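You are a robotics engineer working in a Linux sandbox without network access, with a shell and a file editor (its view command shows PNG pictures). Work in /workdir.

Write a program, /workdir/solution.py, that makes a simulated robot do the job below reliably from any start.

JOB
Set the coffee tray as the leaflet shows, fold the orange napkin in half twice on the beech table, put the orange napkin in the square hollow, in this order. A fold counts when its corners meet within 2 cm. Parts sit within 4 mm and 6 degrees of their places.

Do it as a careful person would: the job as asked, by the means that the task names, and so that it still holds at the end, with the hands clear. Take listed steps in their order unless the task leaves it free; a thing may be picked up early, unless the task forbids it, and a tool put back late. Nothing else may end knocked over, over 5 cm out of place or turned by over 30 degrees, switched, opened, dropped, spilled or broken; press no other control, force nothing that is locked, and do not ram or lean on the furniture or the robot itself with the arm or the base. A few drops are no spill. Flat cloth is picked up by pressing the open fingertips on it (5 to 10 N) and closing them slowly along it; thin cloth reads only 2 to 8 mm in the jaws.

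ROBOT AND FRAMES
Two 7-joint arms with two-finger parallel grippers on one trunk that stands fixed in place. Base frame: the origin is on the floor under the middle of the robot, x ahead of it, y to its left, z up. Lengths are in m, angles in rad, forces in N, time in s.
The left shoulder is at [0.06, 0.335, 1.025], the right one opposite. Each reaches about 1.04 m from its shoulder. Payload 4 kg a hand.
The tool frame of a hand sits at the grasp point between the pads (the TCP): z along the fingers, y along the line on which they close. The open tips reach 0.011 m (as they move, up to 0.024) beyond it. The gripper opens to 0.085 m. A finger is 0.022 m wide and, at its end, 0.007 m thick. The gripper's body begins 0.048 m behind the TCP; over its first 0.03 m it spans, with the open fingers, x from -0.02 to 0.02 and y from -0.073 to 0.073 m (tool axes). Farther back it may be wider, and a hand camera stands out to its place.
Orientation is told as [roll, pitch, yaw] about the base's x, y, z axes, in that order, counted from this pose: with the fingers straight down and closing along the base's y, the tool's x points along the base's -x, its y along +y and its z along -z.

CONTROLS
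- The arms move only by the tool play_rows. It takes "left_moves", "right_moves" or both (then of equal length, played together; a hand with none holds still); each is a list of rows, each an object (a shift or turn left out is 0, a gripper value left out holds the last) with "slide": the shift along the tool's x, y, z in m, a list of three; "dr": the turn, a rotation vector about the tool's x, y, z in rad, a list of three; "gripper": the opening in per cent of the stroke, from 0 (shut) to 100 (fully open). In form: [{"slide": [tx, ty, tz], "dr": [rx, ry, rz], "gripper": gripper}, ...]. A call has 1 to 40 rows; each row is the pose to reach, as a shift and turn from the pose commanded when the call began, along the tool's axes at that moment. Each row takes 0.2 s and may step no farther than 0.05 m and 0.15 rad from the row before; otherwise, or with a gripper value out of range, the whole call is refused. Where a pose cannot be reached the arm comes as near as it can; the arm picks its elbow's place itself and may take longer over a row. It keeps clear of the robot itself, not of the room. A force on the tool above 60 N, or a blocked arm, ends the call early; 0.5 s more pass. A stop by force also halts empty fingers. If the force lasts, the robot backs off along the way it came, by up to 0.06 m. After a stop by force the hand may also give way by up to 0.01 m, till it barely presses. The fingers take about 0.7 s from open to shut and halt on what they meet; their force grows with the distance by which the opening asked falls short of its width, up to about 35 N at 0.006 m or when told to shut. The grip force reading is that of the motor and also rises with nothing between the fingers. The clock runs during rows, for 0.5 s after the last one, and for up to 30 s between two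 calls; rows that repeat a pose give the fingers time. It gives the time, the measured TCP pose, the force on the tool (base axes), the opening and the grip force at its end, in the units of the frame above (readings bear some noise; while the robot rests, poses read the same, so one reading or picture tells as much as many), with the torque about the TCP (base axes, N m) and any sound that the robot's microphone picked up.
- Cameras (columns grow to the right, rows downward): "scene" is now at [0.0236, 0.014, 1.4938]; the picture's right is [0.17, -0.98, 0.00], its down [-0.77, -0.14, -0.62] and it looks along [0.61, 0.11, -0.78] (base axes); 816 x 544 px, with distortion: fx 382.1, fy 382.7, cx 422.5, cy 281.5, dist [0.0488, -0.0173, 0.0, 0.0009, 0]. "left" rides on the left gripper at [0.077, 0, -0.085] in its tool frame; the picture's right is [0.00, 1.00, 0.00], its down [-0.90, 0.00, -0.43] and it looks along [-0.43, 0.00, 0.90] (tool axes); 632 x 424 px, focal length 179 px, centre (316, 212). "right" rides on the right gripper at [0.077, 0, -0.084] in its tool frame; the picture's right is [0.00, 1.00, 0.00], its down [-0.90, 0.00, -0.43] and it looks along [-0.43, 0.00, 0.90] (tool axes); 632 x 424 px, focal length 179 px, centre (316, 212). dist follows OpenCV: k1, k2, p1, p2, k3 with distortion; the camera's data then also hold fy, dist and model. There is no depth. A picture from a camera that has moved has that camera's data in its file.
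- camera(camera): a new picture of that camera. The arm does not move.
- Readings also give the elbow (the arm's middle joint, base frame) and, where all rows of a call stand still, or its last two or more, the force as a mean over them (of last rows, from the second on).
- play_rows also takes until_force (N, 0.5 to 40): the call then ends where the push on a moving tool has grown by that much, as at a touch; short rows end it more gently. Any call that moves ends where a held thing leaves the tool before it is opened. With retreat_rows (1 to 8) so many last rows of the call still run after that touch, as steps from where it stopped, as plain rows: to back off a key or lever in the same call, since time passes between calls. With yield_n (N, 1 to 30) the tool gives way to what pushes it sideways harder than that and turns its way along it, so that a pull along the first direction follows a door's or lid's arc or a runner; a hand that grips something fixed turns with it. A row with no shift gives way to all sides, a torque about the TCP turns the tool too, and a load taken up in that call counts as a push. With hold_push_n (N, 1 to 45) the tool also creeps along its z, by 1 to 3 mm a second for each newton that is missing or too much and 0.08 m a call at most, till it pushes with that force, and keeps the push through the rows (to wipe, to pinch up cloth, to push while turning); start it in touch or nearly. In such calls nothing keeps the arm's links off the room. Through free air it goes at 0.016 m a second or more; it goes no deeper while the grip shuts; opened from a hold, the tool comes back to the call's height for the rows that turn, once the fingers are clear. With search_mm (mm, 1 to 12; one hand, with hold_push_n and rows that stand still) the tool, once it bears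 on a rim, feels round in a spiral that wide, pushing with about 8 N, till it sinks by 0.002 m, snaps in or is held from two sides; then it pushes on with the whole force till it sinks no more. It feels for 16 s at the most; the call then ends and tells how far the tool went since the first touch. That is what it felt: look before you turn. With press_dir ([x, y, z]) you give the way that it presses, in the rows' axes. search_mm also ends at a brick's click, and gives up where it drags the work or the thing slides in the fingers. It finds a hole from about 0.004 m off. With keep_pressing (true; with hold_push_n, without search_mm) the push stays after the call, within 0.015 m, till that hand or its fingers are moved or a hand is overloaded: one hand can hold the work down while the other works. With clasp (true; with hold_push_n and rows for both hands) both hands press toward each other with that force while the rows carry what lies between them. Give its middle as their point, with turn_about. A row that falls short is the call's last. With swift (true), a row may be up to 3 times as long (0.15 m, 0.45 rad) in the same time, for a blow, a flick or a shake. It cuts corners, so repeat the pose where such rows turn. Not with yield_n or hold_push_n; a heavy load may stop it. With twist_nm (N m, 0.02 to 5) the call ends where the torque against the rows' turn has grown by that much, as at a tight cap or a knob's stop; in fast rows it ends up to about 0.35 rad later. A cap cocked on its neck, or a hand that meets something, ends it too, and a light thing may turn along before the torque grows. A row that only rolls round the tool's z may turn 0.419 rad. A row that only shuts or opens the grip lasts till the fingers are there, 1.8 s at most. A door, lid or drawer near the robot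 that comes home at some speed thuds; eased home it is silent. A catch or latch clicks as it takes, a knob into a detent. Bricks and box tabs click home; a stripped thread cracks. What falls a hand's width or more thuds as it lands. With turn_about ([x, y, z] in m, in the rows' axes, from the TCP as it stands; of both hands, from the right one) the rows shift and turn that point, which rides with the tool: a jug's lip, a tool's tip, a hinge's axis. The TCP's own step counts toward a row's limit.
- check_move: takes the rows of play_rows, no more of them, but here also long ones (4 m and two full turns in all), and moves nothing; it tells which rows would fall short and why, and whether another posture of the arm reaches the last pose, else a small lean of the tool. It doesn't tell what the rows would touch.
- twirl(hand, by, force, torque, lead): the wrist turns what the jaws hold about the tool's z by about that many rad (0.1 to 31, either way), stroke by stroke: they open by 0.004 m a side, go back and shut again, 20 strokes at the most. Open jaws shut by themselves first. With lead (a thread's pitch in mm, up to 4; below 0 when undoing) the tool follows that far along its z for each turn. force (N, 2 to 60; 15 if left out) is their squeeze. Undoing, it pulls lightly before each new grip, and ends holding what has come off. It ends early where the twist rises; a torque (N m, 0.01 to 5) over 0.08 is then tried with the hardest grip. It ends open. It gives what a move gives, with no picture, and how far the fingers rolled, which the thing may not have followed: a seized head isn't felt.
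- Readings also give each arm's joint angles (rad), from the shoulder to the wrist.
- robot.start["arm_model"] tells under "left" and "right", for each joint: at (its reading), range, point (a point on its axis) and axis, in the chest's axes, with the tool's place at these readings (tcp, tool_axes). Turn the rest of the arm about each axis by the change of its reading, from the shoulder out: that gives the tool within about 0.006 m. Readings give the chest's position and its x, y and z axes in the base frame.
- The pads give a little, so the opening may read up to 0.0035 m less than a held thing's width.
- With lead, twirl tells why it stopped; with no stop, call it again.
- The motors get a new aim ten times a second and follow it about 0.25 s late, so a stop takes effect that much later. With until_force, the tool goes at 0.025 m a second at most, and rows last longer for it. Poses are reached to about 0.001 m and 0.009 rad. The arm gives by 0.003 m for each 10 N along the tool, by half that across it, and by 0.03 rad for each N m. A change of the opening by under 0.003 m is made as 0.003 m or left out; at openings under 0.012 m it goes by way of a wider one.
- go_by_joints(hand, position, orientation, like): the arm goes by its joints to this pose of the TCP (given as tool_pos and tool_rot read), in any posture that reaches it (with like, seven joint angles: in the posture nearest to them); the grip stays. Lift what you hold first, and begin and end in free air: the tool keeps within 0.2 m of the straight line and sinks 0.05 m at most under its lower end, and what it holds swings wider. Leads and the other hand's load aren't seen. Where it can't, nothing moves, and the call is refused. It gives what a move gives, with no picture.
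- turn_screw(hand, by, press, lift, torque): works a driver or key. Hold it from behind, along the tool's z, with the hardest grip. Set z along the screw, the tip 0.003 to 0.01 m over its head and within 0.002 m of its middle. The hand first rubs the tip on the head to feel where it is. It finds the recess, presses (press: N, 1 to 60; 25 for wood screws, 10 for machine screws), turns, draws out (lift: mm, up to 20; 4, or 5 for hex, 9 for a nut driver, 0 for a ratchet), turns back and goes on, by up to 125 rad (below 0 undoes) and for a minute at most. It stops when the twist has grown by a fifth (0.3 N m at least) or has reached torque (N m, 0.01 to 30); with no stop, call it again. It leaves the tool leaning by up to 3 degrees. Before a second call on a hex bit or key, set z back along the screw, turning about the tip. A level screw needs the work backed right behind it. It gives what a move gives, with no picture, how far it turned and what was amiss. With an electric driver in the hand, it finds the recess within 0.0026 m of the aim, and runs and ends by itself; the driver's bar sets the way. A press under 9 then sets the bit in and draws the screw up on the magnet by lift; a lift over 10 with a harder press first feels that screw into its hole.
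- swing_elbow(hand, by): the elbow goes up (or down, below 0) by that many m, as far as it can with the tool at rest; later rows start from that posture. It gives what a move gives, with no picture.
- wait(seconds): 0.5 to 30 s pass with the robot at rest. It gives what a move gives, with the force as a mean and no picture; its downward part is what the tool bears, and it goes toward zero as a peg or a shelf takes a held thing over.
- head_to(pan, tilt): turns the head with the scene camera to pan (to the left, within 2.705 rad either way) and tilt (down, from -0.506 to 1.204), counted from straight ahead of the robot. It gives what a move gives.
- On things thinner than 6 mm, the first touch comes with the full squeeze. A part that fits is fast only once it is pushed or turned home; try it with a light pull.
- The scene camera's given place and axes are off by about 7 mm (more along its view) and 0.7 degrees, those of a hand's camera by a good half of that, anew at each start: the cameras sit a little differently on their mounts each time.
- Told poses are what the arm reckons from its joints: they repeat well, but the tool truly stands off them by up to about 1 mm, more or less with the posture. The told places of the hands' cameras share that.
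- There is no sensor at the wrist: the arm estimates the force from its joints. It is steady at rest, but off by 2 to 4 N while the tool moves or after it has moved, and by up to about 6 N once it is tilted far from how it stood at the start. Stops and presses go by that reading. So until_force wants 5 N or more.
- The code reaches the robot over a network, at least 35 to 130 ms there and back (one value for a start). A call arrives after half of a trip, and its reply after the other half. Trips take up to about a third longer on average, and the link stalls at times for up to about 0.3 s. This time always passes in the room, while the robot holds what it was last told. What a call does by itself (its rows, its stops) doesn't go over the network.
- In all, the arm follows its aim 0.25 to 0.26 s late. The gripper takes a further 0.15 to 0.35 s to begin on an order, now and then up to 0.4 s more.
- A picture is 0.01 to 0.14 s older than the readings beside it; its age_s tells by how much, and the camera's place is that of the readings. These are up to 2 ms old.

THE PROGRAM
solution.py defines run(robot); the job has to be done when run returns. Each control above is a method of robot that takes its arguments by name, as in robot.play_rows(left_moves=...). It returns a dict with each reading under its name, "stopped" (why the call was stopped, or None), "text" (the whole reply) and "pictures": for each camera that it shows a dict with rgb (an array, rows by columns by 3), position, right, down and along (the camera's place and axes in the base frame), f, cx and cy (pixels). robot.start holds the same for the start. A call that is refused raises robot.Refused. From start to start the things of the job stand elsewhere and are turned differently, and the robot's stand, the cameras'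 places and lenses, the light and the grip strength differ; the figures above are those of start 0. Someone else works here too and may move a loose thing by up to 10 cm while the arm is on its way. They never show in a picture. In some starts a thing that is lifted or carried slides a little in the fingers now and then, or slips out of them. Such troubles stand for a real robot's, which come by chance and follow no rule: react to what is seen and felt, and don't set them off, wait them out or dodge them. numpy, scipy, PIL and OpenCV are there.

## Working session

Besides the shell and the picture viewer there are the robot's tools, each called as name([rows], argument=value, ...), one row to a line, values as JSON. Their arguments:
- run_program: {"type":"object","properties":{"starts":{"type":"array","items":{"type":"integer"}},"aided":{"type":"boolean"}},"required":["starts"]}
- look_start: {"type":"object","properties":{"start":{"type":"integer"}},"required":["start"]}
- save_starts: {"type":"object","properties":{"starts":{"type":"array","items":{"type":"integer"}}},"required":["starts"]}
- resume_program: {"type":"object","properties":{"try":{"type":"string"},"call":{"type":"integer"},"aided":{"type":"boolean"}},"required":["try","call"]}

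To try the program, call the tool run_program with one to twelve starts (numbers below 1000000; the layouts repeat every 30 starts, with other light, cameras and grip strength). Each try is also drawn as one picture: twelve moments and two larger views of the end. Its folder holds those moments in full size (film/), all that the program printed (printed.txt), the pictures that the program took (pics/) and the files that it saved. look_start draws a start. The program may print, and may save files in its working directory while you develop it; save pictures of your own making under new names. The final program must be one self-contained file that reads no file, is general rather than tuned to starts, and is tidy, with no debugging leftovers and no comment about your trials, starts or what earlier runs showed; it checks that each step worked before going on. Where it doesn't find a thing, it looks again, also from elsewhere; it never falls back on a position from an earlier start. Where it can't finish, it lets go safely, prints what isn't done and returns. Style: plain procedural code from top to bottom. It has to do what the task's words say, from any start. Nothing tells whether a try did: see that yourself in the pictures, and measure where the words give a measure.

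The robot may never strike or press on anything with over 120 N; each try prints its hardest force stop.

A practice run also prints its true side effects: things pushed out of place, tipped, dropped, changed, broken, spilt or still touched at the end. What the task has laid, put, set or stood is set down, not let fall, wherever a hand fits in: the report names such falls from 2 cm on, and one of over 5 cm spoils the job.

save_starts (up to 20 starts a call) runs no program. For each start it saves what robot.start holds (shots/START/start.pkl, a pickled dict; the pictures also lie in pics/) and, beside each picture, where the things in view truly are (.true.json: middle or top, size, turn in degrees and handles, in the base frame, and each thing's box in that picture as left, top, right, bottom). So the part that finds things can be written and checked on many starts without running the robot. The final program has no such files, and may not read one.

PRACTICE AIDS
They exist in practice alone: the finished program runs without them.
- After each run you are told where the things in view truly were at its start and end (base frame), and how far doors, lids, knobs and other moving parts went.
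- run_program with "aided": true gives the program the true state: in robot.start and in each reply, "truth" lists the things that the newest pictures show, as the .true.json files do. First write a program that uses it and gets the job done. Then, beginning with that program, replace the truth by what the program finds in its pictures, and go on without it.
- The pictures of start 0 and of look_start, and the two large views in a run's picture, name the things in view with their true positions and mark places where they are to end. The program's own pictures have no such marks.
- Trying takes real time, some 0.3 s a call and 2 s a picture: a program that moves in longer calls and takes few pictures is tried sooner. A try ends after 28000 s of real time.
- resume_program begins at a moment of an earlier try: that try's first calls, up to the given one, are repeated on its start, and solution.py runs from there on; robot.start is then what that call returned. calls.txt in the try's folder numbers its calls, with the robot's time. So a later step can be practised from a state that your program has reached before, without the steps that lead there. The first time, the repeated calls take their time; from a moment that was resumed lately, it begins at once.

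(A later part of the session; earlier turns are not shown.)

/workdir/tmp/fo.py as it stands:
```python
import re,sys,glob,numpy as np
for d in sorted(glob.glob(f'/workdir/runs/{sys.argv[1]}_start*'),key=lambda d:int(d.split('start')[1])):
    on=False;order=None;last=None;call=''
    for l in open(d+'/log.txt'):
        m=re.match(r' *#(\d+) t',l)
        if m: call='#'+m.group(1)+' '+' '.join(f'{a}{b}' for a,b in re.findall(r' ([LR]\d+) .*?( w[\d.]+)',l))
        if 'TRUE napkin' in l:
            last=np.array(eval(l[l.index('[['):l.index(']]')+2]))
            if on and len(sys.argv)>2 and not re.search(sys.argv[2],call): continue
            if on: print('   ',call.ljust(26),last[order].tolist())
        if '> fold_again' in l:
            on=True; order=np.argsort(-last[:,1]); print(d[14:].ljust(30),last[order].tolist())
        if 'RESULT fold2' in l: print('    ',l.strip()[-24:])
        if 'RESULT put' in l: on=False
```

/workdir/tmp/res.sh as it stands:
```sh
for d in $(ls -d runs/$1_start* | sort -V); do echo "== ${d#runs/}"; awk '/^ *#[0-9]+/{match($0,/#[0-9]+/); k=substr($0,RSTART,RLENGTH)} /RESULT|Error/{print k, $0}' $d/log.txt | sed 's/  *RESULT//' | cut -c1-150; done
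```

View /workdir/tmp/a.jpg

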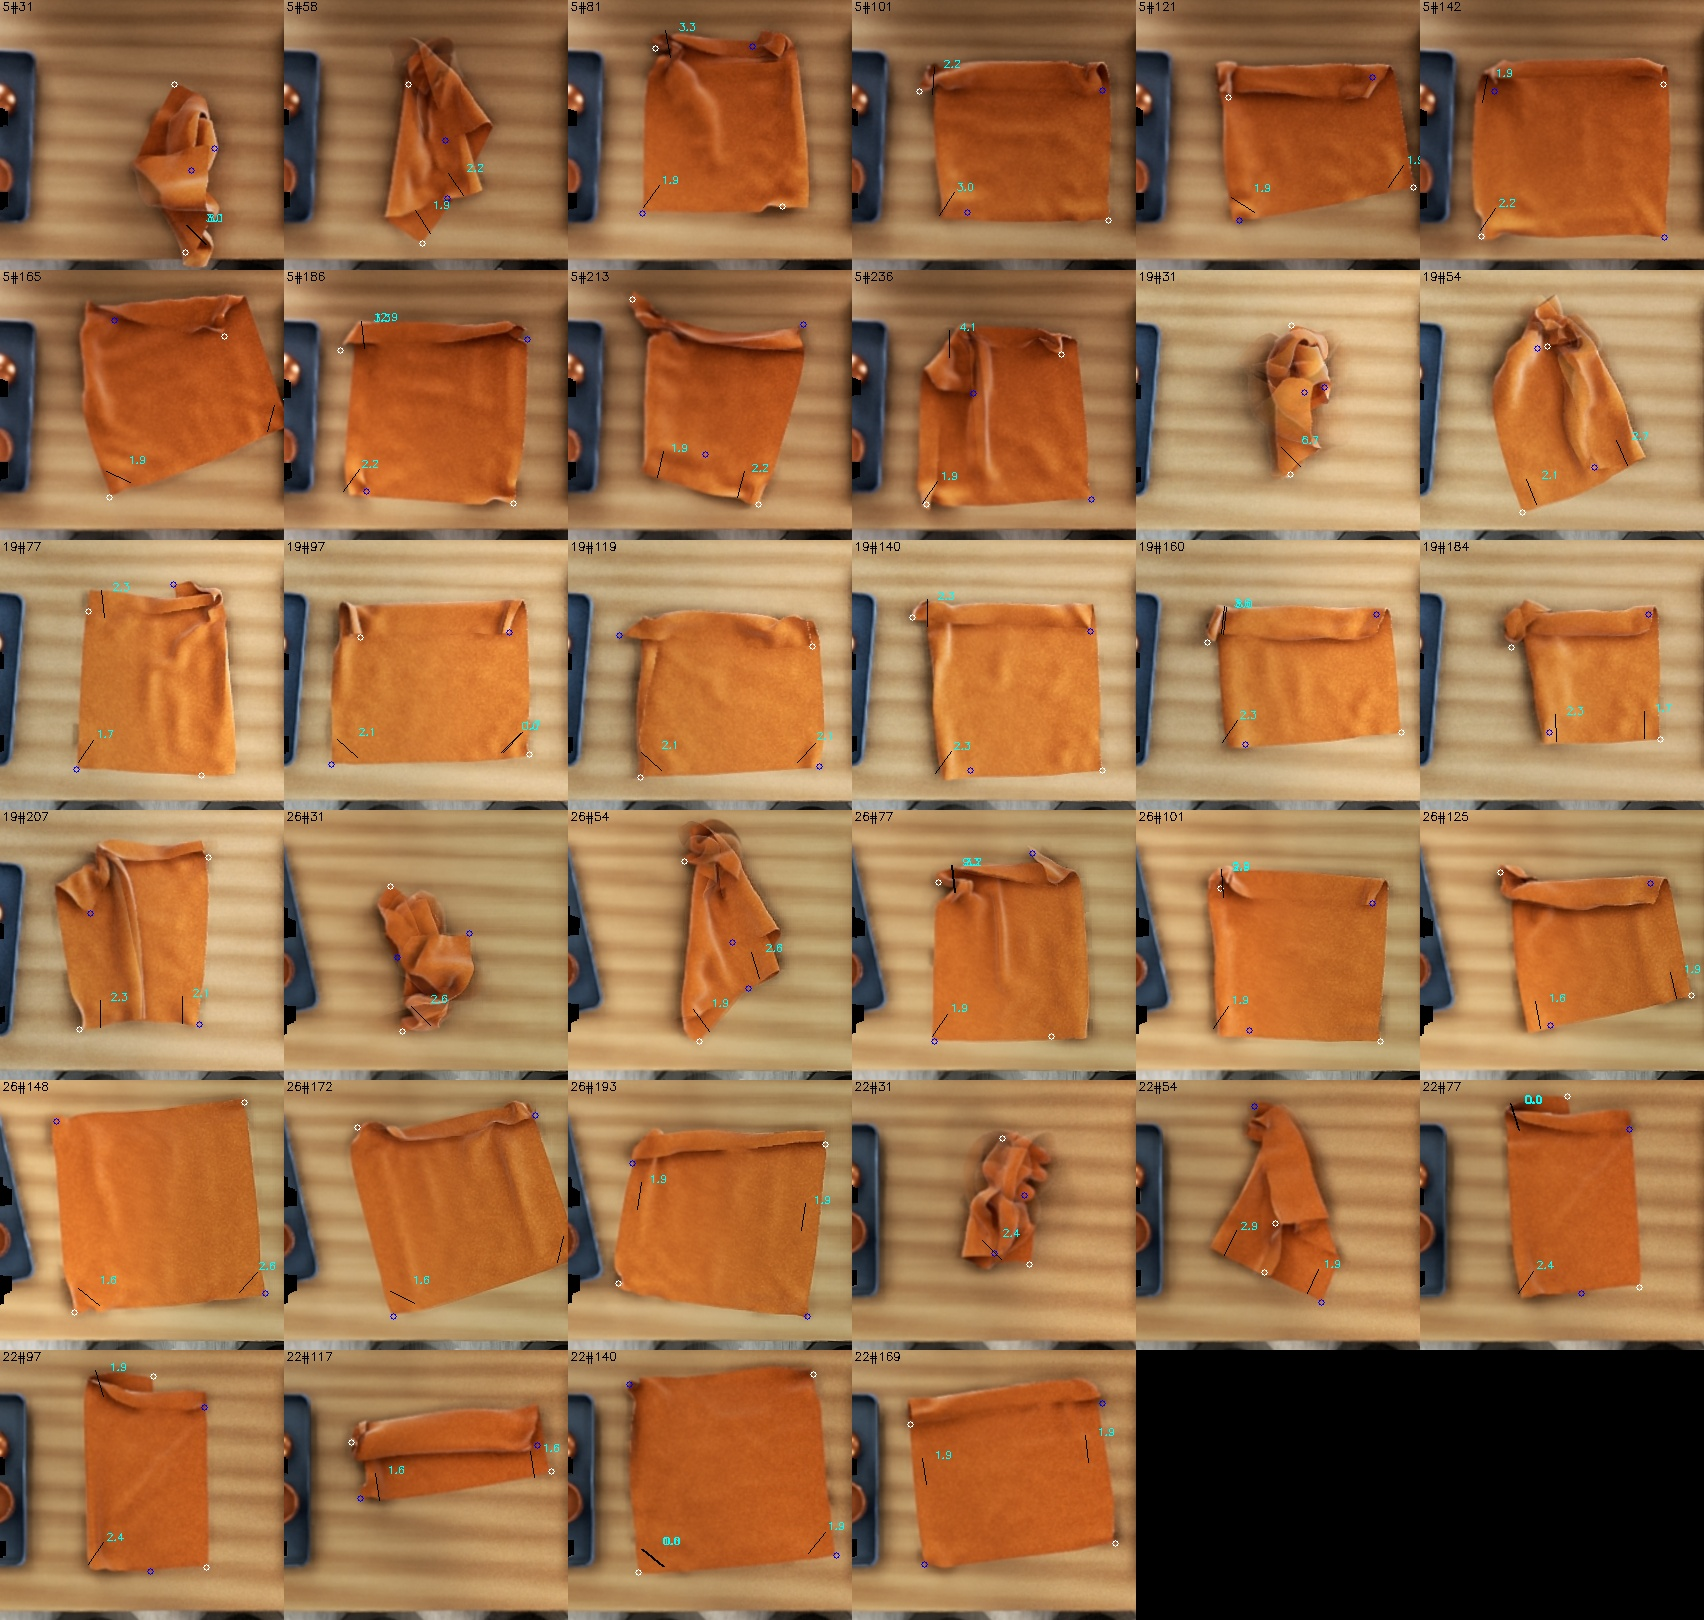

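```bash
cd /workdir && python3 tmp/fo.py 025 | grep -v "^025_start[16] " | awk '/^025/{p=($1!="025_start1"&&$1!="025_start6")} p' | cut -c1-130 | head -190; grep -n "skew" tmp/d_016.py tmp/d_017.py tmp/src_015/d_napkin.py | cut -c1-190
```

```text
025_start0                     [[42, 130, 1], [32, 121, 1], [37, -167, 1], [31, -175, 1]]
    #171 L18 w1.9 R18 w1.9     [[-13, 129, -8], [-18, 121, -14], [-10, -168, -14], [-20, -174, -13]]
    #172 R2 w40.0              [[-12, 130, -8], [-17, 122, -14], [-9, -166, -17], [-20, -173, -18]]
    #173 R6 w40.0              [[-12, 130, -8], [-18, 119, -16], [-10, -166, -16], [-18, -176, -10]]
    #176 R7 w64.0              [[-12, 128, 11], [-17, 116, 22], [-7, -162, -24], [-18, -172, -19]]
    #177 R12 w1.9              [[-12, 127, 15], [-22, 114, 23], [-8, -162, -24], [-18, -172, -18]]
    #178 L32 w1.9 R32 w1.9     [[-5, -180, 21], [-10, -160, 33], [-8, -164, -28], [-19, -175, -23]]
    #179 R2 w19.8              [[-5, -184, 17], [-13, -166, 21], [-8, -165, -28], [-19, -175, -23]]
    #180 R5 w19.8              [[-6, -186, 8], [-16, -172, 4], [-8, -165, -28], [-19, -175, -23]]
    #181 L2 w40.0              [[-15, -183, 4], [-18, -171, 1], [-7, -165, -29], [-18, -175, -24]]
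      38 top 28 True 0.0 0.09
    #189 L7 w73.9 R7 w73.9     [[-13, -179, 19], [-15, -168, 19], [-20, -159, -22], [-12, -173, 9]]
    #190 L12 w4.8 R12 w4.8     [[-15, -179, 18], [-16, -167, 17], [-21, -158, -22], [-10, -170, 9]]
    #191 L32 w3.8 R32 w3.5     [[105, -372, 37], [104, -361, 37], [151, -297, 9], [108, -364, 28]]
    #192 L2 w19.8 R2 w19.8     [[105, -370, 40], [103, -361, 36], [151, -297, 9], [100, -365, 26]]
    #193 L4 w19.8 R4 w19.8     [[94, -372, 21], [94, -365, 17], [151, -297, 9], [86, -366, 9]]
    #114 L18 w1.7 R18 w1.7     [[63, 134, 1], [-20, 114, -14], [-13, -148, -18], [-11, -184, -26]]
    #115 R2 w40.3              [[63, 134, 1], [-20, 114, -13], [-12, -146, -21], [-9, -181, -31]]
    #116 R6 w40.3              [[62, 133, 1], [-21, 110, -14], [-9, -151, -9], [-9, -187, -20]]
    #119 R7 w63.6              [[62, 133, 1], [-23, 101, 20], [-9, -151, -9], [-9, -187, -20]]
    #120 R12 w1.7              [[62, 133, 1], [-22, 99, 21], [-10, -151, -9], [-10, -187, -20]]
    #121 L32 w1.7 R32 w1.7     [[33, -153, 36], [-14, -198, 31], [-13, -154, -7], [-15, -192, -24]]
    #122 R2 w20.4              [[33, -156, 32], [-18, -211, 13], [-12, -156, -6], [-15, -194, -23]]
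    #123 R4 w20.4              [[32, -157, 32], [-18, -217, -3], [-12, -156, -6], [-15, -194, -23]]
    #124 L2 w39.9              [[34, -136, 27], [-18, -218, -3], [-12, -156, -6], [-15, -194, -23]]
    #125 L6 w39.9              [[35, -131, 22], [-19, -218, -4], [-12, -156, -6], [-15, -194, -23]]
     5 top 32 True 0.005 0.09
    #132 L7 w73.9 R7 w73.5     [[35, -127, 22], [-16, -218, 18], [-13, -155, -4], [-18, -194, 16]]
    #133 L12 w2.1 R12 w8.0     [[24, -123, 21], [-19, -219, 18], [-17, -155, -9], [-20, -192, 15]]
    #134 L31 w2.1 R31 w7.6     [[181, -242, 9], [105, -392, 41], [111, -242, 10], [101, -364, 38]]
    #135 L2 w19.9 R2 w20.4     [[181, -242, 9], [110, -394, 30], [111, -242, 10], [104, -363, 38]]
    #136 L4 w19.9 R4 w20.4     [[181, -242, 9], [100, -397, 9], [111, -242, 9], [85, -367, 12]]
    #178 L18 w2.0 R18 w2.4     [[-15, 123, -10], [-15, 99, -22], [-19, -170, -9], [-3, -184, -2]]
    #179 R2 w40.4              [[-15, 123, -10], [-14, 100, -22], [-17, -170, -13], [-3, -183, -3]]
    #183 R7 w64.4              [[-11, 120, 11], [-17, 95, 12], [-17, -167, -18], [-4, -181, -6]]
    #184 R12 w2.4              [[0, 125, 2], [-20, 95, 5], [-15, -164, -23], [-4, -178, -9]]
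    #185 L32 w2.0 R32 w2.4     [[-2, -190, 7], [17, -89, 2], [-18, -171, -25], [-2, -188, -14]]
    #186 R2 w20.4              [[6, -186, 13], [17, -89, 2], [-18, -172, -24], [-5, -190, -13]]
    #187 R4 w20.4              [[-24, -184, -3], [17, -89, 2], [-18, -171, -24], [-4, -190, -13]]
    #188 L2 w40.0              [[-25, -183, -6], [17, -89, 2], [-18, -171, -23], [-3, -189, -13]]
     103 top 27 True 0.0 0.09
    #196 L7 w74.0 R7 w73.2     [[-10, -174, 40], [17, -87, 3], [-4, -161, 9], [-13, -187, 10]]
    #197 L12 w4.0 R12 w2.8     [[-26, -178, 28], [16, -87, 1], [-7, -158, 8], [-11, -188, 14]]
    #198 L31 w3.6 R31 w2.4     [[95, -360, 46], [129, -271, 10], [109, -341, 22], [106, -371, 29]]
    #199 L2 w20.4 R2 w19.6     [[95, -357, 48], [128, -270, 10], [103, -340, 19], [97, -371, 24]]
    #200 L4 w20.4 R4 w19.6     [[83, -360, 29], [128, -270, 10], [90, -345, 9], [96, -371, 9]]
025_start8                     [[37, 121, 1], [33, 109, 1], [36, -176, 1], [32, -183, 1]]
    #130 L18 w1.8 R18 w1.8     [[-9, 119, -19], [-15, 107, -19], [-17, -176, -9], [-17, -185, -9]]
    #131 R2 w40.3              [[-7, 120, -20], [-13, 108, -19], [-16, -173, -12], [-18, -181, -12]]
    #132 R5 w40.3              [[-8, 120, -20], [-13, 108, -19], [-14, -176, -8], [-16, -183, -8]]
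    #135 R7 w63.7              [[-5, 117, 5], [-14, 107, 17], [-16, -173, -9], [-19, -180, -10]]
    #136 R12 w3.2              [[-2, 117, 6], [-14, 107, 14], [-17, -172, -10], [-19, -179, -11]]
    #137 L32 w2.1 R32 w3.5     [[1, -168, 14], [-7, -138, 31], [-17, -182, -22], [-21, -191, -19]]
    #138 R2 w19.9              [[4, -171, 24], [-13, -144, 25], [-17, -184, -18], [-20, -193, -16]]
    #139 R5 w19.9              [[2, -174, 22], [-15, -148, 22], [-17, -184, -18], [-20, -194, -16]]
    #140 L2 w39.5              [[-4, -175, 19], [-22, -151, 13], [-14, -185, -21], [-17, -194, -19]]
     53 top 35 True 0.01 0.09
    #147 L10 w73.5 R10 w73.1   [[-5, -175, 17], [-23, -151, 14], [-14, -185, -21], [-17, -194, -19]]
    #148 L7 w73.5 R7 w73.1     [[4, -180, 25], [-13, -157, 25], [-13, -184, 9], [-17, -192, 14]]
    #149 L12 w4.6 R12 w2.8     [[-12, -179, 15], [-16, -157, 21], [-12, -179, 13], [-16, -188, 19]]
    #150 L32 w3.8 R32 w2.4     [[105, -368, 32], [101, -345, 38], [105, -368, 30], [102, -377, 36]]
    #151 L2 w19.9 R2 w19.6     [[103, -364, 36], [93, -344, 33], [99, -363, 24], [96, -371, 36]]
    #152 L4 w19.9 R4 w19.6     [[101, -367, 24], [91, -347, 22], [97, -366, 9], [90, -376, 9]]
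025_start10                    [[37, 119, 1], [33, 117, 1], [31, -173, 7], [30, -176, 5]]
    #163 L18 w2.0 R18 w2.0     [[-12, 111, -23], [-15, 111, -21], [-16, -180, 4], [-18, -182, -2]]
    #168 R7 w63.9              [[-16, 108, 14], [-18, 111, 16], [-17, -179, 3], [-19, -181, -3]]
    #169 R12 w2.0              [[-9, 104, 10], [-26, 106, 24], [-18, -178, 3], [-19, -181, -3]]
    #170 L32 w2.0 R32 w2.4     [[-4, -158, 18], [-14, -154, 39], [-19, -186, 6], [-21, -188, -2]]
    #171 R2 w20.4              [[5, -158, 13], [-18, -167, 19], [-19, -187, 3], [-20, -188, -5]]
    #172 R5 w20.4              [[-8, -166, 24], [-20, -186, 5], [-20, -187, 1], [-19, -188, -6]]
      top 23 True 0.005 0.115
    #181 L7 w74.0 R7 w73.3     [[2, -163, 28], [-16, -186, 16], [-16, -185, 14], [-15, -188, 13]]
    #182 L12 w3.2 R12 w3.6     [[-10, -156, 16], [-14, -185, 20], [-14, -183, 18], [-14, -185, 16]]
    #183 L32 w3.2 R32 w2.7     [[105, -348, 29], [102, -377, 34], [102, -375, 32], [102, -377, 31]]
    #184 L2 w20.1 R2 w20.1     [[108, -349, 32], [94, -376, 32], [94, -375, 29], [95, -376, 28]]
    #185 L5 w20.1 R5 w20.1     [[99, -351, 23], [88, -378, 15], [88, -376, 12], [88, -377, 11]]
025_start11                    [[37, 122, 1], [32, 114, 4], [36, -176, 2], [29, -179, 1]]
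    #110 L18 w2.2 R18 w2.2     [[-8, 123, -14], [-18, 115, -15], [-8, -173, -19], [-8, -180, -20]]
    #111 R2 w40.0              [[-10, 124, -13], [-18, 115, -14], [-5, -172, -23], [-6, -178, -25]]
    #112 R5 w40.0              [[-9, 123, -13], [-18, 114, -15], [-3, -172, -23], [-5, -182, -21]]
    #115 R7 w64.1              [[-10, 121, 5], [-15, 112, 14], [-2, -170, -26], [-2, -180, -25]]
    #116 R12 w2.5              [[-12, 119, 9], [-11, 106, 8], [-1, -170, -26], [-2, -180, -25]]
    #117 L32 w2.2 R32 w2.5     [[-8, -167, 19], [-8, -149, 18], [-4, -172, -27], [-5, -182, -25]]
    #118 R2 w20.5              [[-6, -171, 19], [-6, -160, 12], [-5, -172, -27], [-6, -182, -25]]
    #119 R4 w20.5              [[-8, -170, 18], [-8, -162, 9], [-5, -172, -27], [-5, -182, -25]]
    #120 L2 w40.0              [[-10, -169, 16], [-9, -162, 6], [-4, -172, -27], [-5, -182, -25]]
     3 top 19 True 0.01 0.115
    #128 L7 w74.2 R7 w73.1     [[-3, -168, 27], [-6, -161, 16], [-3, -170, -2], [-8, -181, 2]]
    #129 L12 w3.2 R12 w5.0     [[-16, -168, 14], [-15, -159, 12], [-3, -168, -2], [-8, -179, 2]]
    #130 L32 w3.2 R32 w4.7     [[105, -363, 35], [106, -354, 33], [115, -364, 17], [111, -375, 22]]
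    #131 L2 w20.5 R2 w20.5     [[105, -363, 36], [102, -357, 30], [108, -365, 12], [106, -376, 19]]
    #132 L5 w20.5 R5 w20.5     [[99, -363, 28], [98, -359, 21], [89, -368, 9], [91, -379, 12]]
025_start13                    [[30, 109, 5], [32, 107, 1], [32, -185, 8], [31, -189, 9]]
    #165 L18 w2.0 R18 w2.0     [[-18, 110, 0], [-10, 108, -12], [-20, -184, -2], [-22, -187, -2]]
    #166 R2 w40.0              [[-18, 110, 2], [-10, 109, -12], [-22, -180, -13], [-23, -183, -14]]
    #170 R7 w64.1              [[-15, 109, 14], [-11, 107, 10], [-21, -180, -16], [-22, -182, -17]]
    #171 R12 w2.3              [[-15, 107, 19], [-12, 105, 15], [-21, -180, -16], [-22, -182, -17]]
    #172 L32 w2.0 R32 w2.3     [[-8, -177, 27], [-5, -181, 23], [-29, -201, -20], [-30, -198, -22]]
    #173 R2 w20.0              [[-12, -188, 21], [-8, -188, 25], [-22, -200, -28], [-22, -200, -29]]
    #174 R4 w19.7              [[-11, -196, -1], [-13, -193, 12], [-22, -200, -28], [-21, -201, -29]]
     3 top 20 True 0.005 0.09
    #183 L7 w73.7 R7 w73.9     [[-9, -193, 15], [-5, -190, 28], [-9, -198, 6], [-26, -195, -14]]
    #184 L12 w4.1 R12 w3.5     [[-10, -191, 14], [-12, -188, 18], [-6, -196, 9], [-13, -201, -4]]
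    #185 L31 w3.5 R31 w3.2     [[106, -368, 27], [104, -366, 31], [109, -374, 22], [100, -377, 12]]
    #186 L2 w19.1 R2 w20.0     [[101, -371, 27], [102, -368, 34], [101, -374, 18], [95, -376, 9]]
    #187 L5 w19.7 R5 w20.0     [[101, -371, 27], [102, -368, 35], [91, -374, 17], [91, -374, 16]]
025_start14                    [[33, 113, 1], [30, 110, 1], [32, -179, 5], [40, -184, 7]]
    #137 L18 w2.0 R18 w2.0     [[-10, 120, -4], [-9, 117, -13], [-10, -172, -22], [-13, -177, -19]]
    #138 R2 w40.1              [[-10, 120, -3], [-9, 117, -12], [-9, -171, -25], [-12, -175, -24]]
    #142 R7 w63.9              [[-5, 118, 15], [-7, 115, 7], [-9, -169, -26], [-10, -175, -26]]
    #143 R12 w2.0              [[-10, 117, 9], [-12, 112, 10], [-9, -169, -26], [-10, -174, -26]]
    #144 L32 w2.0 R32 w2.0     [[-5, -176, 18], [-5, -176, 20], [-13, -178, -23], [-14, -182, -24]]
    #145 R2 w20.4              [[-1, -188, 5], [-10, -186, 12], [-11, -179, -24], [-12, -182, -25]]
     38 top 19 True 0.01 0.09
    #155 L7 w74.1 R7 w73.1     [[-1, -187, 4], [-9, -186, 14], [-26, -170, -8], [-21, -177, -17]]
    #156 L12 w3.1 R12 w0.0     [[-8, -190, 6], [-16, -188, 19], [-23, -157, -21], [-27, -173, -23]]
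025_start22                    [[51, 125, 2], [40, 117, 1], [31, -166, 1], [34, -179, 4]]
    #181 L18 w1.9 R18 w1.9     [[-7, 123, -3], [-10, 114, -20], [-13, -167, -22], [-16, -180, -21]]
    #182 R2 w40.0              [[-7, 124, -3], [-11, 114, -20], [-7, -165, -25], [-10, -178, -27]]
    #186 R7 w64.0              [[-4, 118, 23], [-12, 109, 15], [-8, -164, -25], [-10, -178, -27]]
    #187 R12 w1.9              [[-13, 119, 11], [-14, 110, 12], [-7, -164, -25], [-10, -178, -27]]
    #188 L32 w1.9 R32 w1.9     [[-9, -168, 20], [-9, -165, 21], [-15, -173, -23], [-17, -184, -25]]
    #189 R2 w19.9              [[-13, -170, 15], [-12, -166, 18], [-14, -173, -24], [-16, -184, -26]]
    #190 R5 w19.9              [[-11, -176, 15], [-12, -171, 20], [-14, -174, -24], [-16, -184, -26]]
    #191 L2 w40.0              [[-10, -174, 14], [-13, -168, 22], [-14, -173, -24], [-16, -184, -26]]
      top 23 True 0.005 0.115
    #199 L7 w74.0 R7 w74.0     [[0, -169, 29], [4, -159, 42], [-12, -171, 11], [-9, -181, 7]]
    #200 L12 w3.2 R12 w6.0     [[-14, -168, 14], [-19, -162, 21], [-13, -171, 9], [-8, -181, 4]]
    #201 L31 w3.2 R31 w3.2     [[104, -353, 37], [100, -347, 44], [105, -356, 32], [109, -367, 26]]
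    #202 L2 w19.9 R2 w19.6     [[101, -353, 37], [101, -351, 47], [98, -356, 28], [101, -366, 22]]
    #203 L5 w19.9 R5 w19.6     [[90, -355, 17], [86, -354, 23], [69, -358, 11], [71, -365, 14]]
025_start26                    [[28, 112, 2], [39, 98, 14], [34, -186, 1], [32, -187, 9]]
    #205 L18 w1.9 R18 w1.9     [[-12, 113, -11], [-13, 98, 10], [-6, -183, -13], [-19, -186, 4]]
    #206 R2 w40.0              [[-12, 113, -12], [-13, 98, 10], [-6, -182, -16], [-22, -183, 0]]
    #210 R7 w64.0              [[-13, 106, 22], [-7, 97, 20], [-1, -180, -25], [-23, -179, -15]]
    #211 R12 w1.9              [[-14, 108, 18], [-6, 87, 13], [-1, -180, -25], [-24, -179, -14]]
    #212 L32 w1.9 R32 w1.9     [[-6, -172, 24], [-7, -151, 12], [-2, -197, -27], [-25, -197, -15]]
    #213 R2 w19.8              [[-10, -182, 13], [-4, -162, 2], [-2, -196, -27], [-25, -197, -16]]
     45 top 18 True 0.01 0.09
    #223 L7 w73.9 R7 w73.9     [[-2, -173, 35], [2, -159, 16], [1, -191, -7], [-18, -187, 31]]
    #224 L12 w3.5 R12 w2.9     [[-16, -172, 19], [-6, -156, 8], [2, -183, -10], [-26, -183, 29]]
    #225 L32 w3.5 R32 w2.6     [[102, -358, 39], [109, -342, 26], [118, -368, 8], [94, -368, 50]]
    #226 L2 w19.5 R2 w20.5     [[107, -356, 43], [108, -344, 23], [117, -370, 9], [103, -365, 54]]
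    #227 L5 w19.5 R5 w20.5     [[95, -359, 32], [104, -345, 18], [106, -374, 9], [87, -375, 40]]
tmp/d_016.py:175:        skew = np.clip(heading_of(across) - np.pi / 2, -0.6, 0.6)
tmp/d_016.py:176:        hands = pinch(spots, {hand: INWARD[hand] + skew for hand in HANDS}, dict.fromkeys(HANDS, tilt_for(across[1])))
tmp/d_017.py:122:        skew = wrap(heading_of(pose(hand)[1][:, 0]) + np.pi / 2 - heading_of(across) - INWARD[hand])
tmp/d_017.py:123:        axes[hand] = tool_axes(INWARD[hand] + np.clip(skew, -1.0, 1.0), tilt_for(span), INWARD[hand])
tmp/d_017.py:265:        skew = np.clip(heading_of(across) - np.pi / 2, -0.6, 0.6)
tmp/d_017.py:266:        poses = plan_pinch(dict(zip(HANDS, spots)), {hand: INWARD[hand] + skew for hand in HANDS}, tilt_for(max(across[1], abs(across[0]) - 0.08)))
```

```bash
cd /workdir && sed -n '/^def fold_once/,$p' tmp/d_016.py | cut -c1-190; echo ......; sed -n '/^def edge_axes/,$p' tmp/d_017.py | cut -c1-190; ls runs | tr '\n' ' '; cat tmp/jobs.out
```

```text
def fold_once(corners):
    """Lift the napkin by its middle line, so that its halves hang together, and lay them down."""
    if not pinch_sides(corners, NAPKIN_SIDE / 2 - 0.003, V["inset"]):
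        return False
    span = tip_span() - 0.002
    held = abreast(HANDS, span, (0.17, 0.18), (-0.06, 0.18), (-0.06, 0.05), (0.14, 0.04), (0.18, 0.01))
    release(HANDS, V["sweep"] * AHEAD)
    return held


def fold_again(outline):
    """Lift the folded napkin by its middle once more, and lay it down toward the right."""
    corners = corners_of(outline)[0]
    middle, along = corners.mean(0), unit(corners[2:].mean(0) - corners[:2].mean(0))
    ahead = np.cross(along, UP)
    if V["two"]:
        reach = np.linalg.norm(corners[1:3].mean(0) - middle) - 0.018
        spots, tilts = {"left": middle + reach * ahead, "right": middle - reach * ahead}, {"left": 0.0, "right": 0.7}
    else:
        spots, tilts = {"right": middle + V["off"] * ahead}, {"right": 0.3}
    hands = pinch(spots, dict.fromkeys(HANDS, heading_of(ahead)), tilts, V["op2"])
    if len(hands) < len(spots):
        return False
    way = [(0.0, 0.135), (0.09, 0.135), (0.09, 0.135), (0.09, 0.135), (0.03, 0.085), (-0.04, 0.02), (-0.06, -0.013)]
    move({hand: [(pose(hand)[0] + y * along + z * UP, within_reach(hand, pose(hand)[0] + y * along + z * UP, pose(hand)[1])) for y, z in way] for hand in hands}, 0.1)
    held = holding() == hands
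    release(hands, -V["sweep"] * along)
    if V["two"]:
        move({hand: [(pose(hand)[0] + 0.17 * SIDE[hand] * LEFTWARD + 0.08 * UP, pose(hand)[1])] for hand in hands})
    return held


def put_napkin(outline):
    """Take the napkin by its folded right edge and draw it over the rim into the square hollow."""
    corners = corners_of(outline)[0]
    right, left = corners[:2].mean(0), corners[2:].mean(0)
    along, hand = unit(right - left), "right"
    if not pinch({hand: right - V["depth3"] * along}, {hand: heading_of(along) + np.pi / 2}, {hand: 0.3}, V["op3"], V["creep"]):
        return False
    end = np.linalg.norm(right - left) / 2 - 0.025
    way = placed(world["tray"], SQUARE_MIDDLE + [[0, 0.15, 0.035], [0, 0, 0.035], [0, -end, 0.025], [0, -end, 0.012]])
    return lead({hand: way}, 0.08, {hand: heading_of(world["tray"][1][:, 0])})
......
003_start0 004_start0 005_start0 005_start1 005_start2 006_start0 006_start1 006_start2 006_start4 007_start4 008_start4 009_start0 009_start13 009_start17 009_start26 009_start3 009_start9 010_start0 010_start13 010_start26 010_start3 011_start10 011_start11 011_start12 011_start13 011_start14 011_start15 011_start22 011_start3 011_start5 011_start6 011_start7 011_start8 012_start0 012_start1 012_start11 012_start15 012_start16 012_start2 012_start4 012_start7 012_start8 012_start9 013_start0 013_start1 013_start10 013_start11 013_start12 013_start2 013_start4 013_start5 013_start6 013_start7 013_start8 013_start9 014_start1 014_start2 014_start4 014_start5 015_start0 015_start1 015_start10 015_start11 015_start2 015_start4 015_start5 015_start6 015_start7 015_start8 016_start0 016_start1 016_start10 016_start11 016_start12 016_start2 016_start4 016_start5 016_start6 016_start7 016_start8 016_start9 017_start10 017_start12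 017_start13 017_start14 017_start15 017_start16 017_start17 017_start2 017_start22 017_start26 017_start4 017_start5 018_start15 019_start15 020_start15 021_start15 022_start15 023_start15 024_start15 025_start0 025_start1 025_start10 025_start11 025_start13 025_start14 025_start19 025_start22 025_start26 025_start5 025_start6 025_start8 == 024_start15 017_start15 104 rest()
laid [[38, 135, 1], [29, 142, 1], [42, -147, 1], [54, -156, 1]] w2.1/1.5 top 22
RESULT fold2 [-25, -162, -3] [14, -19, -4] [-6, 9, -15] [18, 3, -5] max 34 top 26 w39.5/40.1 True
fold2 [[-25, -162, -3], [-11, -181, -7], [-13, -150, -23], [-7, -159, -8]] w39.5/40.1 top 26
RESULT put [55, -370, 23] [13, -28, -14] [-12, 15, 0] [23, -4, -14] max 39 top 35 w19.6/20.3 True
put [[55, -370, 23], [68, -398, 9], [66, -359, 9], [78, -374, 9]] w19.6/20.3 top 35
```

```bash
cd /workdir && for n in 013 014 015 016 017 018 019 020 021 022 023 024; do sh tmp/res.sh $n | grep -v "^==" | grep -i "fold\|put" | sed "s/^/$n /" | head -40; done
```

```text
015 #223 fold1 [76, 143, 1] [-8, -9, 2] [16, 12, 18] [-25, -290, 5] 0.012 0.024 0.04
015 #237 fold2 [73, 129, 1] [-13, -4, 0] [16, 19, -4] [-9, 7, 4] True 0.014 0.04
015 #248 put [87, -251, 9] [-13, -13, 0] [21, 28, -2] [-15, -8, 2] True 0.0032 0.012 0.05
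015 #145 fold1 failed
015 #291 fold1 failed
015 #198 fold1 [59, 136, 1] [17, -4, 5] [7, 2, 4] [-7, -290, 0] 0.012 0.024 0.04
015 #212 fold2 [53, 119, 1] [7, 7, 0] [-6, -5, -1] [5, 40, 10] True 0.01 0.05
015 #223 put [103, -256, 8] [2, -2, 2] [1, 5, -2] [-3, 20, 11] True 0.0032 0.018 0.06
015 #414 fold1 failed
015 #351 fold1 [67, 152, 9] [-3, -1, 0] [35, 38, -9] [-28, -282, 4] 0.022 0.024 0.036
015 #365 fold2 [62, 139, 1] [-6, 3, 0] [6, -13, -4] [12, 25, 25] True 0.014 0.04
015 #376 put [69, -262, 9] [-4, -4, 1] [18, 3, 10] [1, 11, 12] True 0.0044 0.012 0.05
015 #247 fold1 [70, 155, 1] [11, -6, 7] [23, -4, 1] [-32, -285, 0] 0.022 0.024 0.036
015 #261 fold2 [61, 146, 1] [0, -10, 6] [6, -8, -13] [7, 29, 29] True 0.014 0.04
015 #272 put [86, -245, 9] [-6, -20, 3] [-2, -1, -5] [-6, -6, 20] True 0.0104 0.018 0.06
015 #627 fold1 failed
015 #265 fold1 [57, 166, 5] [19, -5, -3] [-2, 11, 0] [-8, -293, -4] 0.008 0.024 0.036
015 #279 fold2 [58, 159, 4] [18, -6, -2] [41, 212, 23] [-27, -212, -2] True 0.01 0.05
015 #290 put [75, -241, 13] [2, -2, 1] [-6, 177, 9] [13, -175, -4] True 0.0032 0.018 0.06
015 #424 fold1 failed
015 #188 fold1 failed
015 #304 fold1 [54, 161, 3] [4, -22, -1] [-3, 5, 13] [1, -289, -2] 0.022 0.024 0.036
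015 #318 fold2 [54, 162, 2] [14, -19, 0] [-37, -3, 6] [9, 11, 3] True 0.01 0.05
015 #329 put [102, -234, 9] [11, -29, 1] [-23, 19, 6] [-3, -14, 2] True 0.0024 0.012 0.05
015 #381 fold1 [51, 140, 1] [7, -23, 4] [10, 13, 22] [2, -294, 2] 0.008 0.024 0.036
015 #395 fold2 [48, 126, 1] [5, -13, 1] [-14, 10, -13] [18, 14, 13] True 0.022 0.04
015 #406 put [81, -251, 9] [5, -20, 1] [-10, 16, -10] [18, 7, 10] True 0.0032 0.012 0.05
015 #510 fold1 [48, 135, 13] [18, 9, -6] [-4, 21, 0] [9, -283, -12] 0.012 0.024 0.04
015 #524 fold2 [46, 127, 8] [7, 5, -4] [-13, -1, -17] [10, 22, 19] True 0.014 0.04
015 #535 put [78, -274, 15] [2, -2, -1] [-5, -1, -5] [6, 14, 12] True 0.0036 0.018 0.06
016 #264 fold1 [58, 150, 7] [-5, -2, -2] [-7, 2, 9] [11, -293, -3] max 293 0.012 0.02 0.0
016 #276 fold2 [72, 82, 5] [5, 4, -1] [-14, -19, 0] [7, -2, -4] max 27 True 0 0.0 0.04 0.0
016 #287 put [85, -255, 14] [4, 5, -1] [-16, -20, 0] [9, 3, -5] max 25 True 0.0032 0.012 0.05 -1.0
016 #109 fold1 [53, 153, 1] [1, -5, 7] [-1, -6, 0] [2, -291, 0] max 297 0.022 0.02 0.0
016 #121 fold2 [44, 73, 1] [5, -12, 7] [-12, -33, 0] [10, -4, 0] max 37 True 1 0.0 0.04 0.0
016 #132 put [78, -228, 9] [0, -38, 5] [-10, -22, 0] [7, -2, 0] max 38 True 0.0027 0.012 0.05 -1.0
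016 #99 fold1 [71, 157, 9] [-14, -18, -8] [17, -8, 18] [-21, -294, -8] max 302 0.012 0.02 0.04
016 #111 fold2 [69, 73, 12] [-17, -22, -11] [5, -33, -3] [-3, -7, -8] max 41 True 0 -0.015 0.06 0.04
016 #122 put [90, -179, 33] [-10, -87, -21] [6, -13, -21] [-9, 1, -9] max 90 True 0.002 0.03 0.045 -1.0
016 #225 fold1 [56, 148, 2] [-2, -11, 8] [18, -7, 0] [-5, -295, -1] max 302 0.022 0.02 0.0
016 #237 fold2 [71, 79, 3] [-16, -26, 6] [-3, -18, 6] [-37, -14, 3] max 52 True 1 0.0 0.055 0.0
016 #248 put [129, -223, 12] [-18, -28, 4] [-10, -19, 13] [-40, -5, -3] max 56 True 0.0028 0.012 0.05 -1.0
016 #144 fold1 [64, 148, 1] [1, 0, 17] [-3, 3, 3] [-10, -291, 0] max 291 0.022 0.02 0.04
016 #156 fold2 [69, 67, 2] [-13, -11, 1] [-22, -26, -1] [13, -7, 0] max 34 True 1 0.0 0.055 0.04
016 #167 put [80, -259, 11] [-15, -20, 5] [4, 30, 2] [10, 8, 2] max 64 True 0.0038 0.03 0.045 -1.0
016 #114 fold1 [58, 145, 1] [-6, -1, 0] [12, 11, 12] [-6, -297, 0] max 297 0.04 0.02 0.0
016 #126 fold2 [75, 76, 1] [-11, 0, 0] [-6, -27, -3] [10, -39, 3] max 67 True 0 0.0 0.04 0.0
016 #137 put [82, -263, 9] [-4, 3, 0] [23, 5, 5] [9, -40, 8] max 53 True 0.0032 0.03 0.045 -1.0
016 #84 fold1 [60, 152, 1] [-5, 0, 6] [-4, 4, 0] [-5, -297, 0] max 297 0.012 0.02 0.0
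016 #96 fold2 [57, 77, 1] [-3, 2, 7] [-2, -16, 0] [-3, -7, 0] max 26 True 1 0.0 0.04 0.0
016 #107 put [78, -237, 12] [-9, -18, 7] [-2, -14, 0] [-5, -1, -3] max 21 True 0.0066 0.012 0.05 -1.0
016 #177 fold1 failed
016 #296 fold1 [54, 156, 6] [-2, -20, -2] [15, -25, -5] [-2, -287, 2] max 312 0.04 0.02 0.0
016 #308 fold2 [174, 118, 6] [-85, -59, -5] [-90, -17, 7] [-37, -56, -5] max 146 True 1 0.0 0.055 0.0
016 #319 put [222, -248, 10] [-89, -5, 17] [-52, 57, -7] [-123, 37, 8] max 198 True 0.0024 0.03 0.045 -1.0
016 #99 fold1 [66, 143, 1] [-1, 14, 6] [-19, 18, -4] [8, -292, 4] max 306 0.04 0.02 0.0
016 #111 fold2 [124, 69, 1] [-58, 11, 4] [-44, -37, 1] [-18, -6, 1] max 75 True 1 0.0 0.055 0.0
016 #122 put [132, -213, 9] [-60, -36, 5] [-58, -74, 0] [6, -8, 0] max 97 True 0.0029 0.012 0.05 -1.0
016 #216 fold1 [61, 157, 1] [-3, -13, 9] [-4, 0, 4] [-4, -295, 4] max 295 0.012 0.02 0.04
016 #228 fold2 [75, 79, 1] [-6, -17, 10] [-7, -11, 0] [1, -4, 0] max 20 True 0 0.0 0.04 0.04
016 #239 put [85, -252, 10] [2, -19, 12] [-4, -2, 0] [2, -1, -1] max 22 True 0.0036 0.018 0.06 -1.0
017 #136 fold1 [54, 125, 1] [-1, 9, 0] [-10, 7, 0] [20, -293, 0] max 302 top 18 (0.003, 0.022, 0.0, 0.036)
017 #150 fold2 [204, 85, 3] [-123, -81, -2] [-20, 39, 1] [-113, -136, -2] max 176 top 33 True -0.015 0.5 0.0
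017 #166 put [200, -96, 4] [-153, -183, 16] [-28, -107, 10] [-116, -73, 4] max 239 top 42 True 0.04
017 #166 fold1 [49, 147, 1] [6, -4, 2] [-4, -3, 4] [8, -295, 0] max 298 top 10 (0.02, 0.02, 0.8, 0.036)
017 #180 fold2 [116, 37, 1] [-12, -17, 0] [-55, -42, 0] [-7, -12, 0] max 82 top 29 True 0.0 0.0 0.0
017 #190 put [113, -197, 24] [-14, -27, -13] [-51, -41, -14] [-2, 0, -1] max 68 top 41 True 0.055
017 #351 fold1 [78, 147, 1] [16, 10, 6] [-4, 13, 8] [-21, -289, 0] max 301 top 21 (0.003, 0.022, 0.0, 0.036)
017 #365 fold2 [133, 41, 17] [-28, -15, -6] [23, -11, 0] [-10, -14, -16] max 43 top 51 True 0.0 0.5 0.55
017 #381 put [103, -204, 19] [-26, -57, -2] [7, -49, 6] [-1, 24, -16] max 85 top 43 True 0.0
017 #114 fold1 [59, 160, 3] [-5, -9, 10] [1, -6, 1] [-12, -294, 0] max 300 top 14 (0.02, 0.02, 0.8, 0.036)
017 #128 fold2 [109, 39, 7] [-16, -27, 3] [-42, -22, 6] [15, -5, -6] max 47 top 25 True -0.015 0.5 0.0
017 #144 put [67, -205, 24] [-10, -59, -7] [-34, -32, 2] [23, 9, -8] max 75 top 38 True 0.04
017 #242 fold1 [53, 154, 4] [-1, -6, -1] [-9, -5, -2] [7, -293, 0] max 298 top 12 (0.003, 0.022, 0.0, 0.036)
017 #256 fold2 [61, 11, 7] [3, -2, 1] [-19, -10, 8] [9, -9, -6] max 22 top 25 True -0.015 0.0 0.0
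017 #266 put [73, -217, 16] [1, -6, -1] [-20, -9, 5] [9, -3, -7] max 22 top 41 True 0.055
017 #371 fold1 [75, 148, 3] [-4, 12, -1] [-3, 8, 0] [-18, -290, -2] max 302 top 14 (0.012, 0.024, 0.0, 0.04)
017 #385 fold2 [167, 90, 1] [-109, -72, 0] [-21, 53, -1] [-61, -121, 1] max 135 top 27 True 0.0 0.0 0.55
017 #397 put [186, -204, 20] [-127, -52, -11] [-94, -86, -3] [-5, 39, -8] max 152 top 37 True 0.0
017 #158 fold1 [56, 156, 2] [-6, 3, 7] [3, 9, 1] [-2, -297, -1] max 300 top 13 (0.012, 0.024, 0.0, 0.04)
017 #172 fold2 [180, 86, 1] [-91, -46, 0] [0, -17, 0] [-63, -44, 0] max 101 top 28 True 0.0 0.0 0.0
017 #182 put [204, -158, 6] [-98, -40, 15] [-10, -14, 16] [-52, -38, -5] max 106 top 37 True 0.055
017 #124 fold1 [60, 168, 3] [-5, -7, -2] [-110, -84, 0] [101, -216, -2] max 300 top 12 (0.02, 0.02, 0.8, 0.036)
017 #138 fold2 [159, 108, 1] [-82, -76, 3] [-134, -60, 6] [40, -24, 1] max 146 top 35 True 0.0 0.5 0.0
017 #148 put [166, -128, 1] [-83, -80, 16] [-136, -63, 14] [40, -20, 0] max 150 top 41 True 0.055
017 #273 fold1 [57, 164, 7] [-4, -5, -4] [-6, -2, 2] [-3, -296, -6] max 298 top 12 (0.003, 0.022, 0.0, 0.036)
017 #287 fold2 [82, 26, 10] [0, -5, -2] [-13, -5, -4] [5, -1, -5] max 14 top 20 True -0.015 0.5 0.55
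017 #307 put [95, -217, 28] [0, -15, -12] [-12, -1, -5] [4, 4, -6] max 20 top 33 True 0.0
017 #229 fold1 [66, 151, 1] [-6, -15, 10] [3, -15, 0] [3, -291, 0] max 306 top 18 (0.003, 0.022, 0.0, 0.036)
017 #243 fold2 [190, 104, 1] [-61, -92, 13] [-155, 37, 4] [-14, -155, 0] max 206 top 51 True -0.015 0.5 0.0
017 #259 put [243, -218, 23] [-91, -52, -3] [-188, 2, 4] [5, 26, -9] max 188 top 52 True 0.055
017 #387 fold1 [37, 133, 1] [26, 17, 5] [-10, 24, 8] [22, -291, 6] max 308 top 15 (0.012, 0.024, 0.0, 0.04)
017 #401 fold2 [84, 16, 3] [-20, -10, 1] [-17, -43, 0] [-1, -2, -2] max 48 top 34 True -0.015 0.0 0.55
017 #413 put [98, -225, 15] [-22, -15, -5] [-19, -37, 0] [-2, 2, -6] max 41 top 38 True 0.0
017 #112 fold1 [60, 136, 1] [-6, 9, 0] [-9, 6, 0] [13, -291, 0] max 300 top 17 (0.012, 0.024, 0.0, 0.04)
017 #126 fold2 [188, 109, 2] [-135, -106, -1] [-131, -1, 0] [17, -102, -1] max 171 top 35 True -0.015 0.0 0.55
017 #138 put [222, -201, 20] [-148, -48, -10] [-97, 2, 3] [-27, 40, -19] max 155 top 34 True 0.0
017 #139 fold1 [59, 167, 3] [-5, -8, 0] [-4, -2, 1] [-6, -296, -2] max 298 top 14 (0.02, 0.02, 0.8, 0.036)
017 #153 fold2 [114, 58, 7] [-20, -20, -5] [-27, -17, 0] [4, -4, -6] max 31 top 33 True 0.0 0.0 0.55
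017 #169 put [92, -191, 27] [-11, -51, -16] [-25, -26, -5] [7, 5, -12] max 58 top 38 True 0.0
017 #288 fold1 [63, 169, 1] [0, -1, 1] [-2, 8, 11] [-10, -298, 0] max 298 top 27 (0.003, 0.022, 0.0, 0.036)
023 #22 fold2 [-41, -37, 13] [-9, -52, -54] [-6, 10, -14] [31, -114, -23] max 120 top 34 w40.1/19.9
024 #20 fold2 [-25, -162, -3] [14, -19, -4] [-6, 9, -15] [18, 3, -5] max 34 top 26 w39.5/40.1 True
024 #30 put [55, -370, 23] [13, -28, -14] [-12, 15, 0] [23, -4, -14] max 39 top 35 w19.6/20.3 True
```

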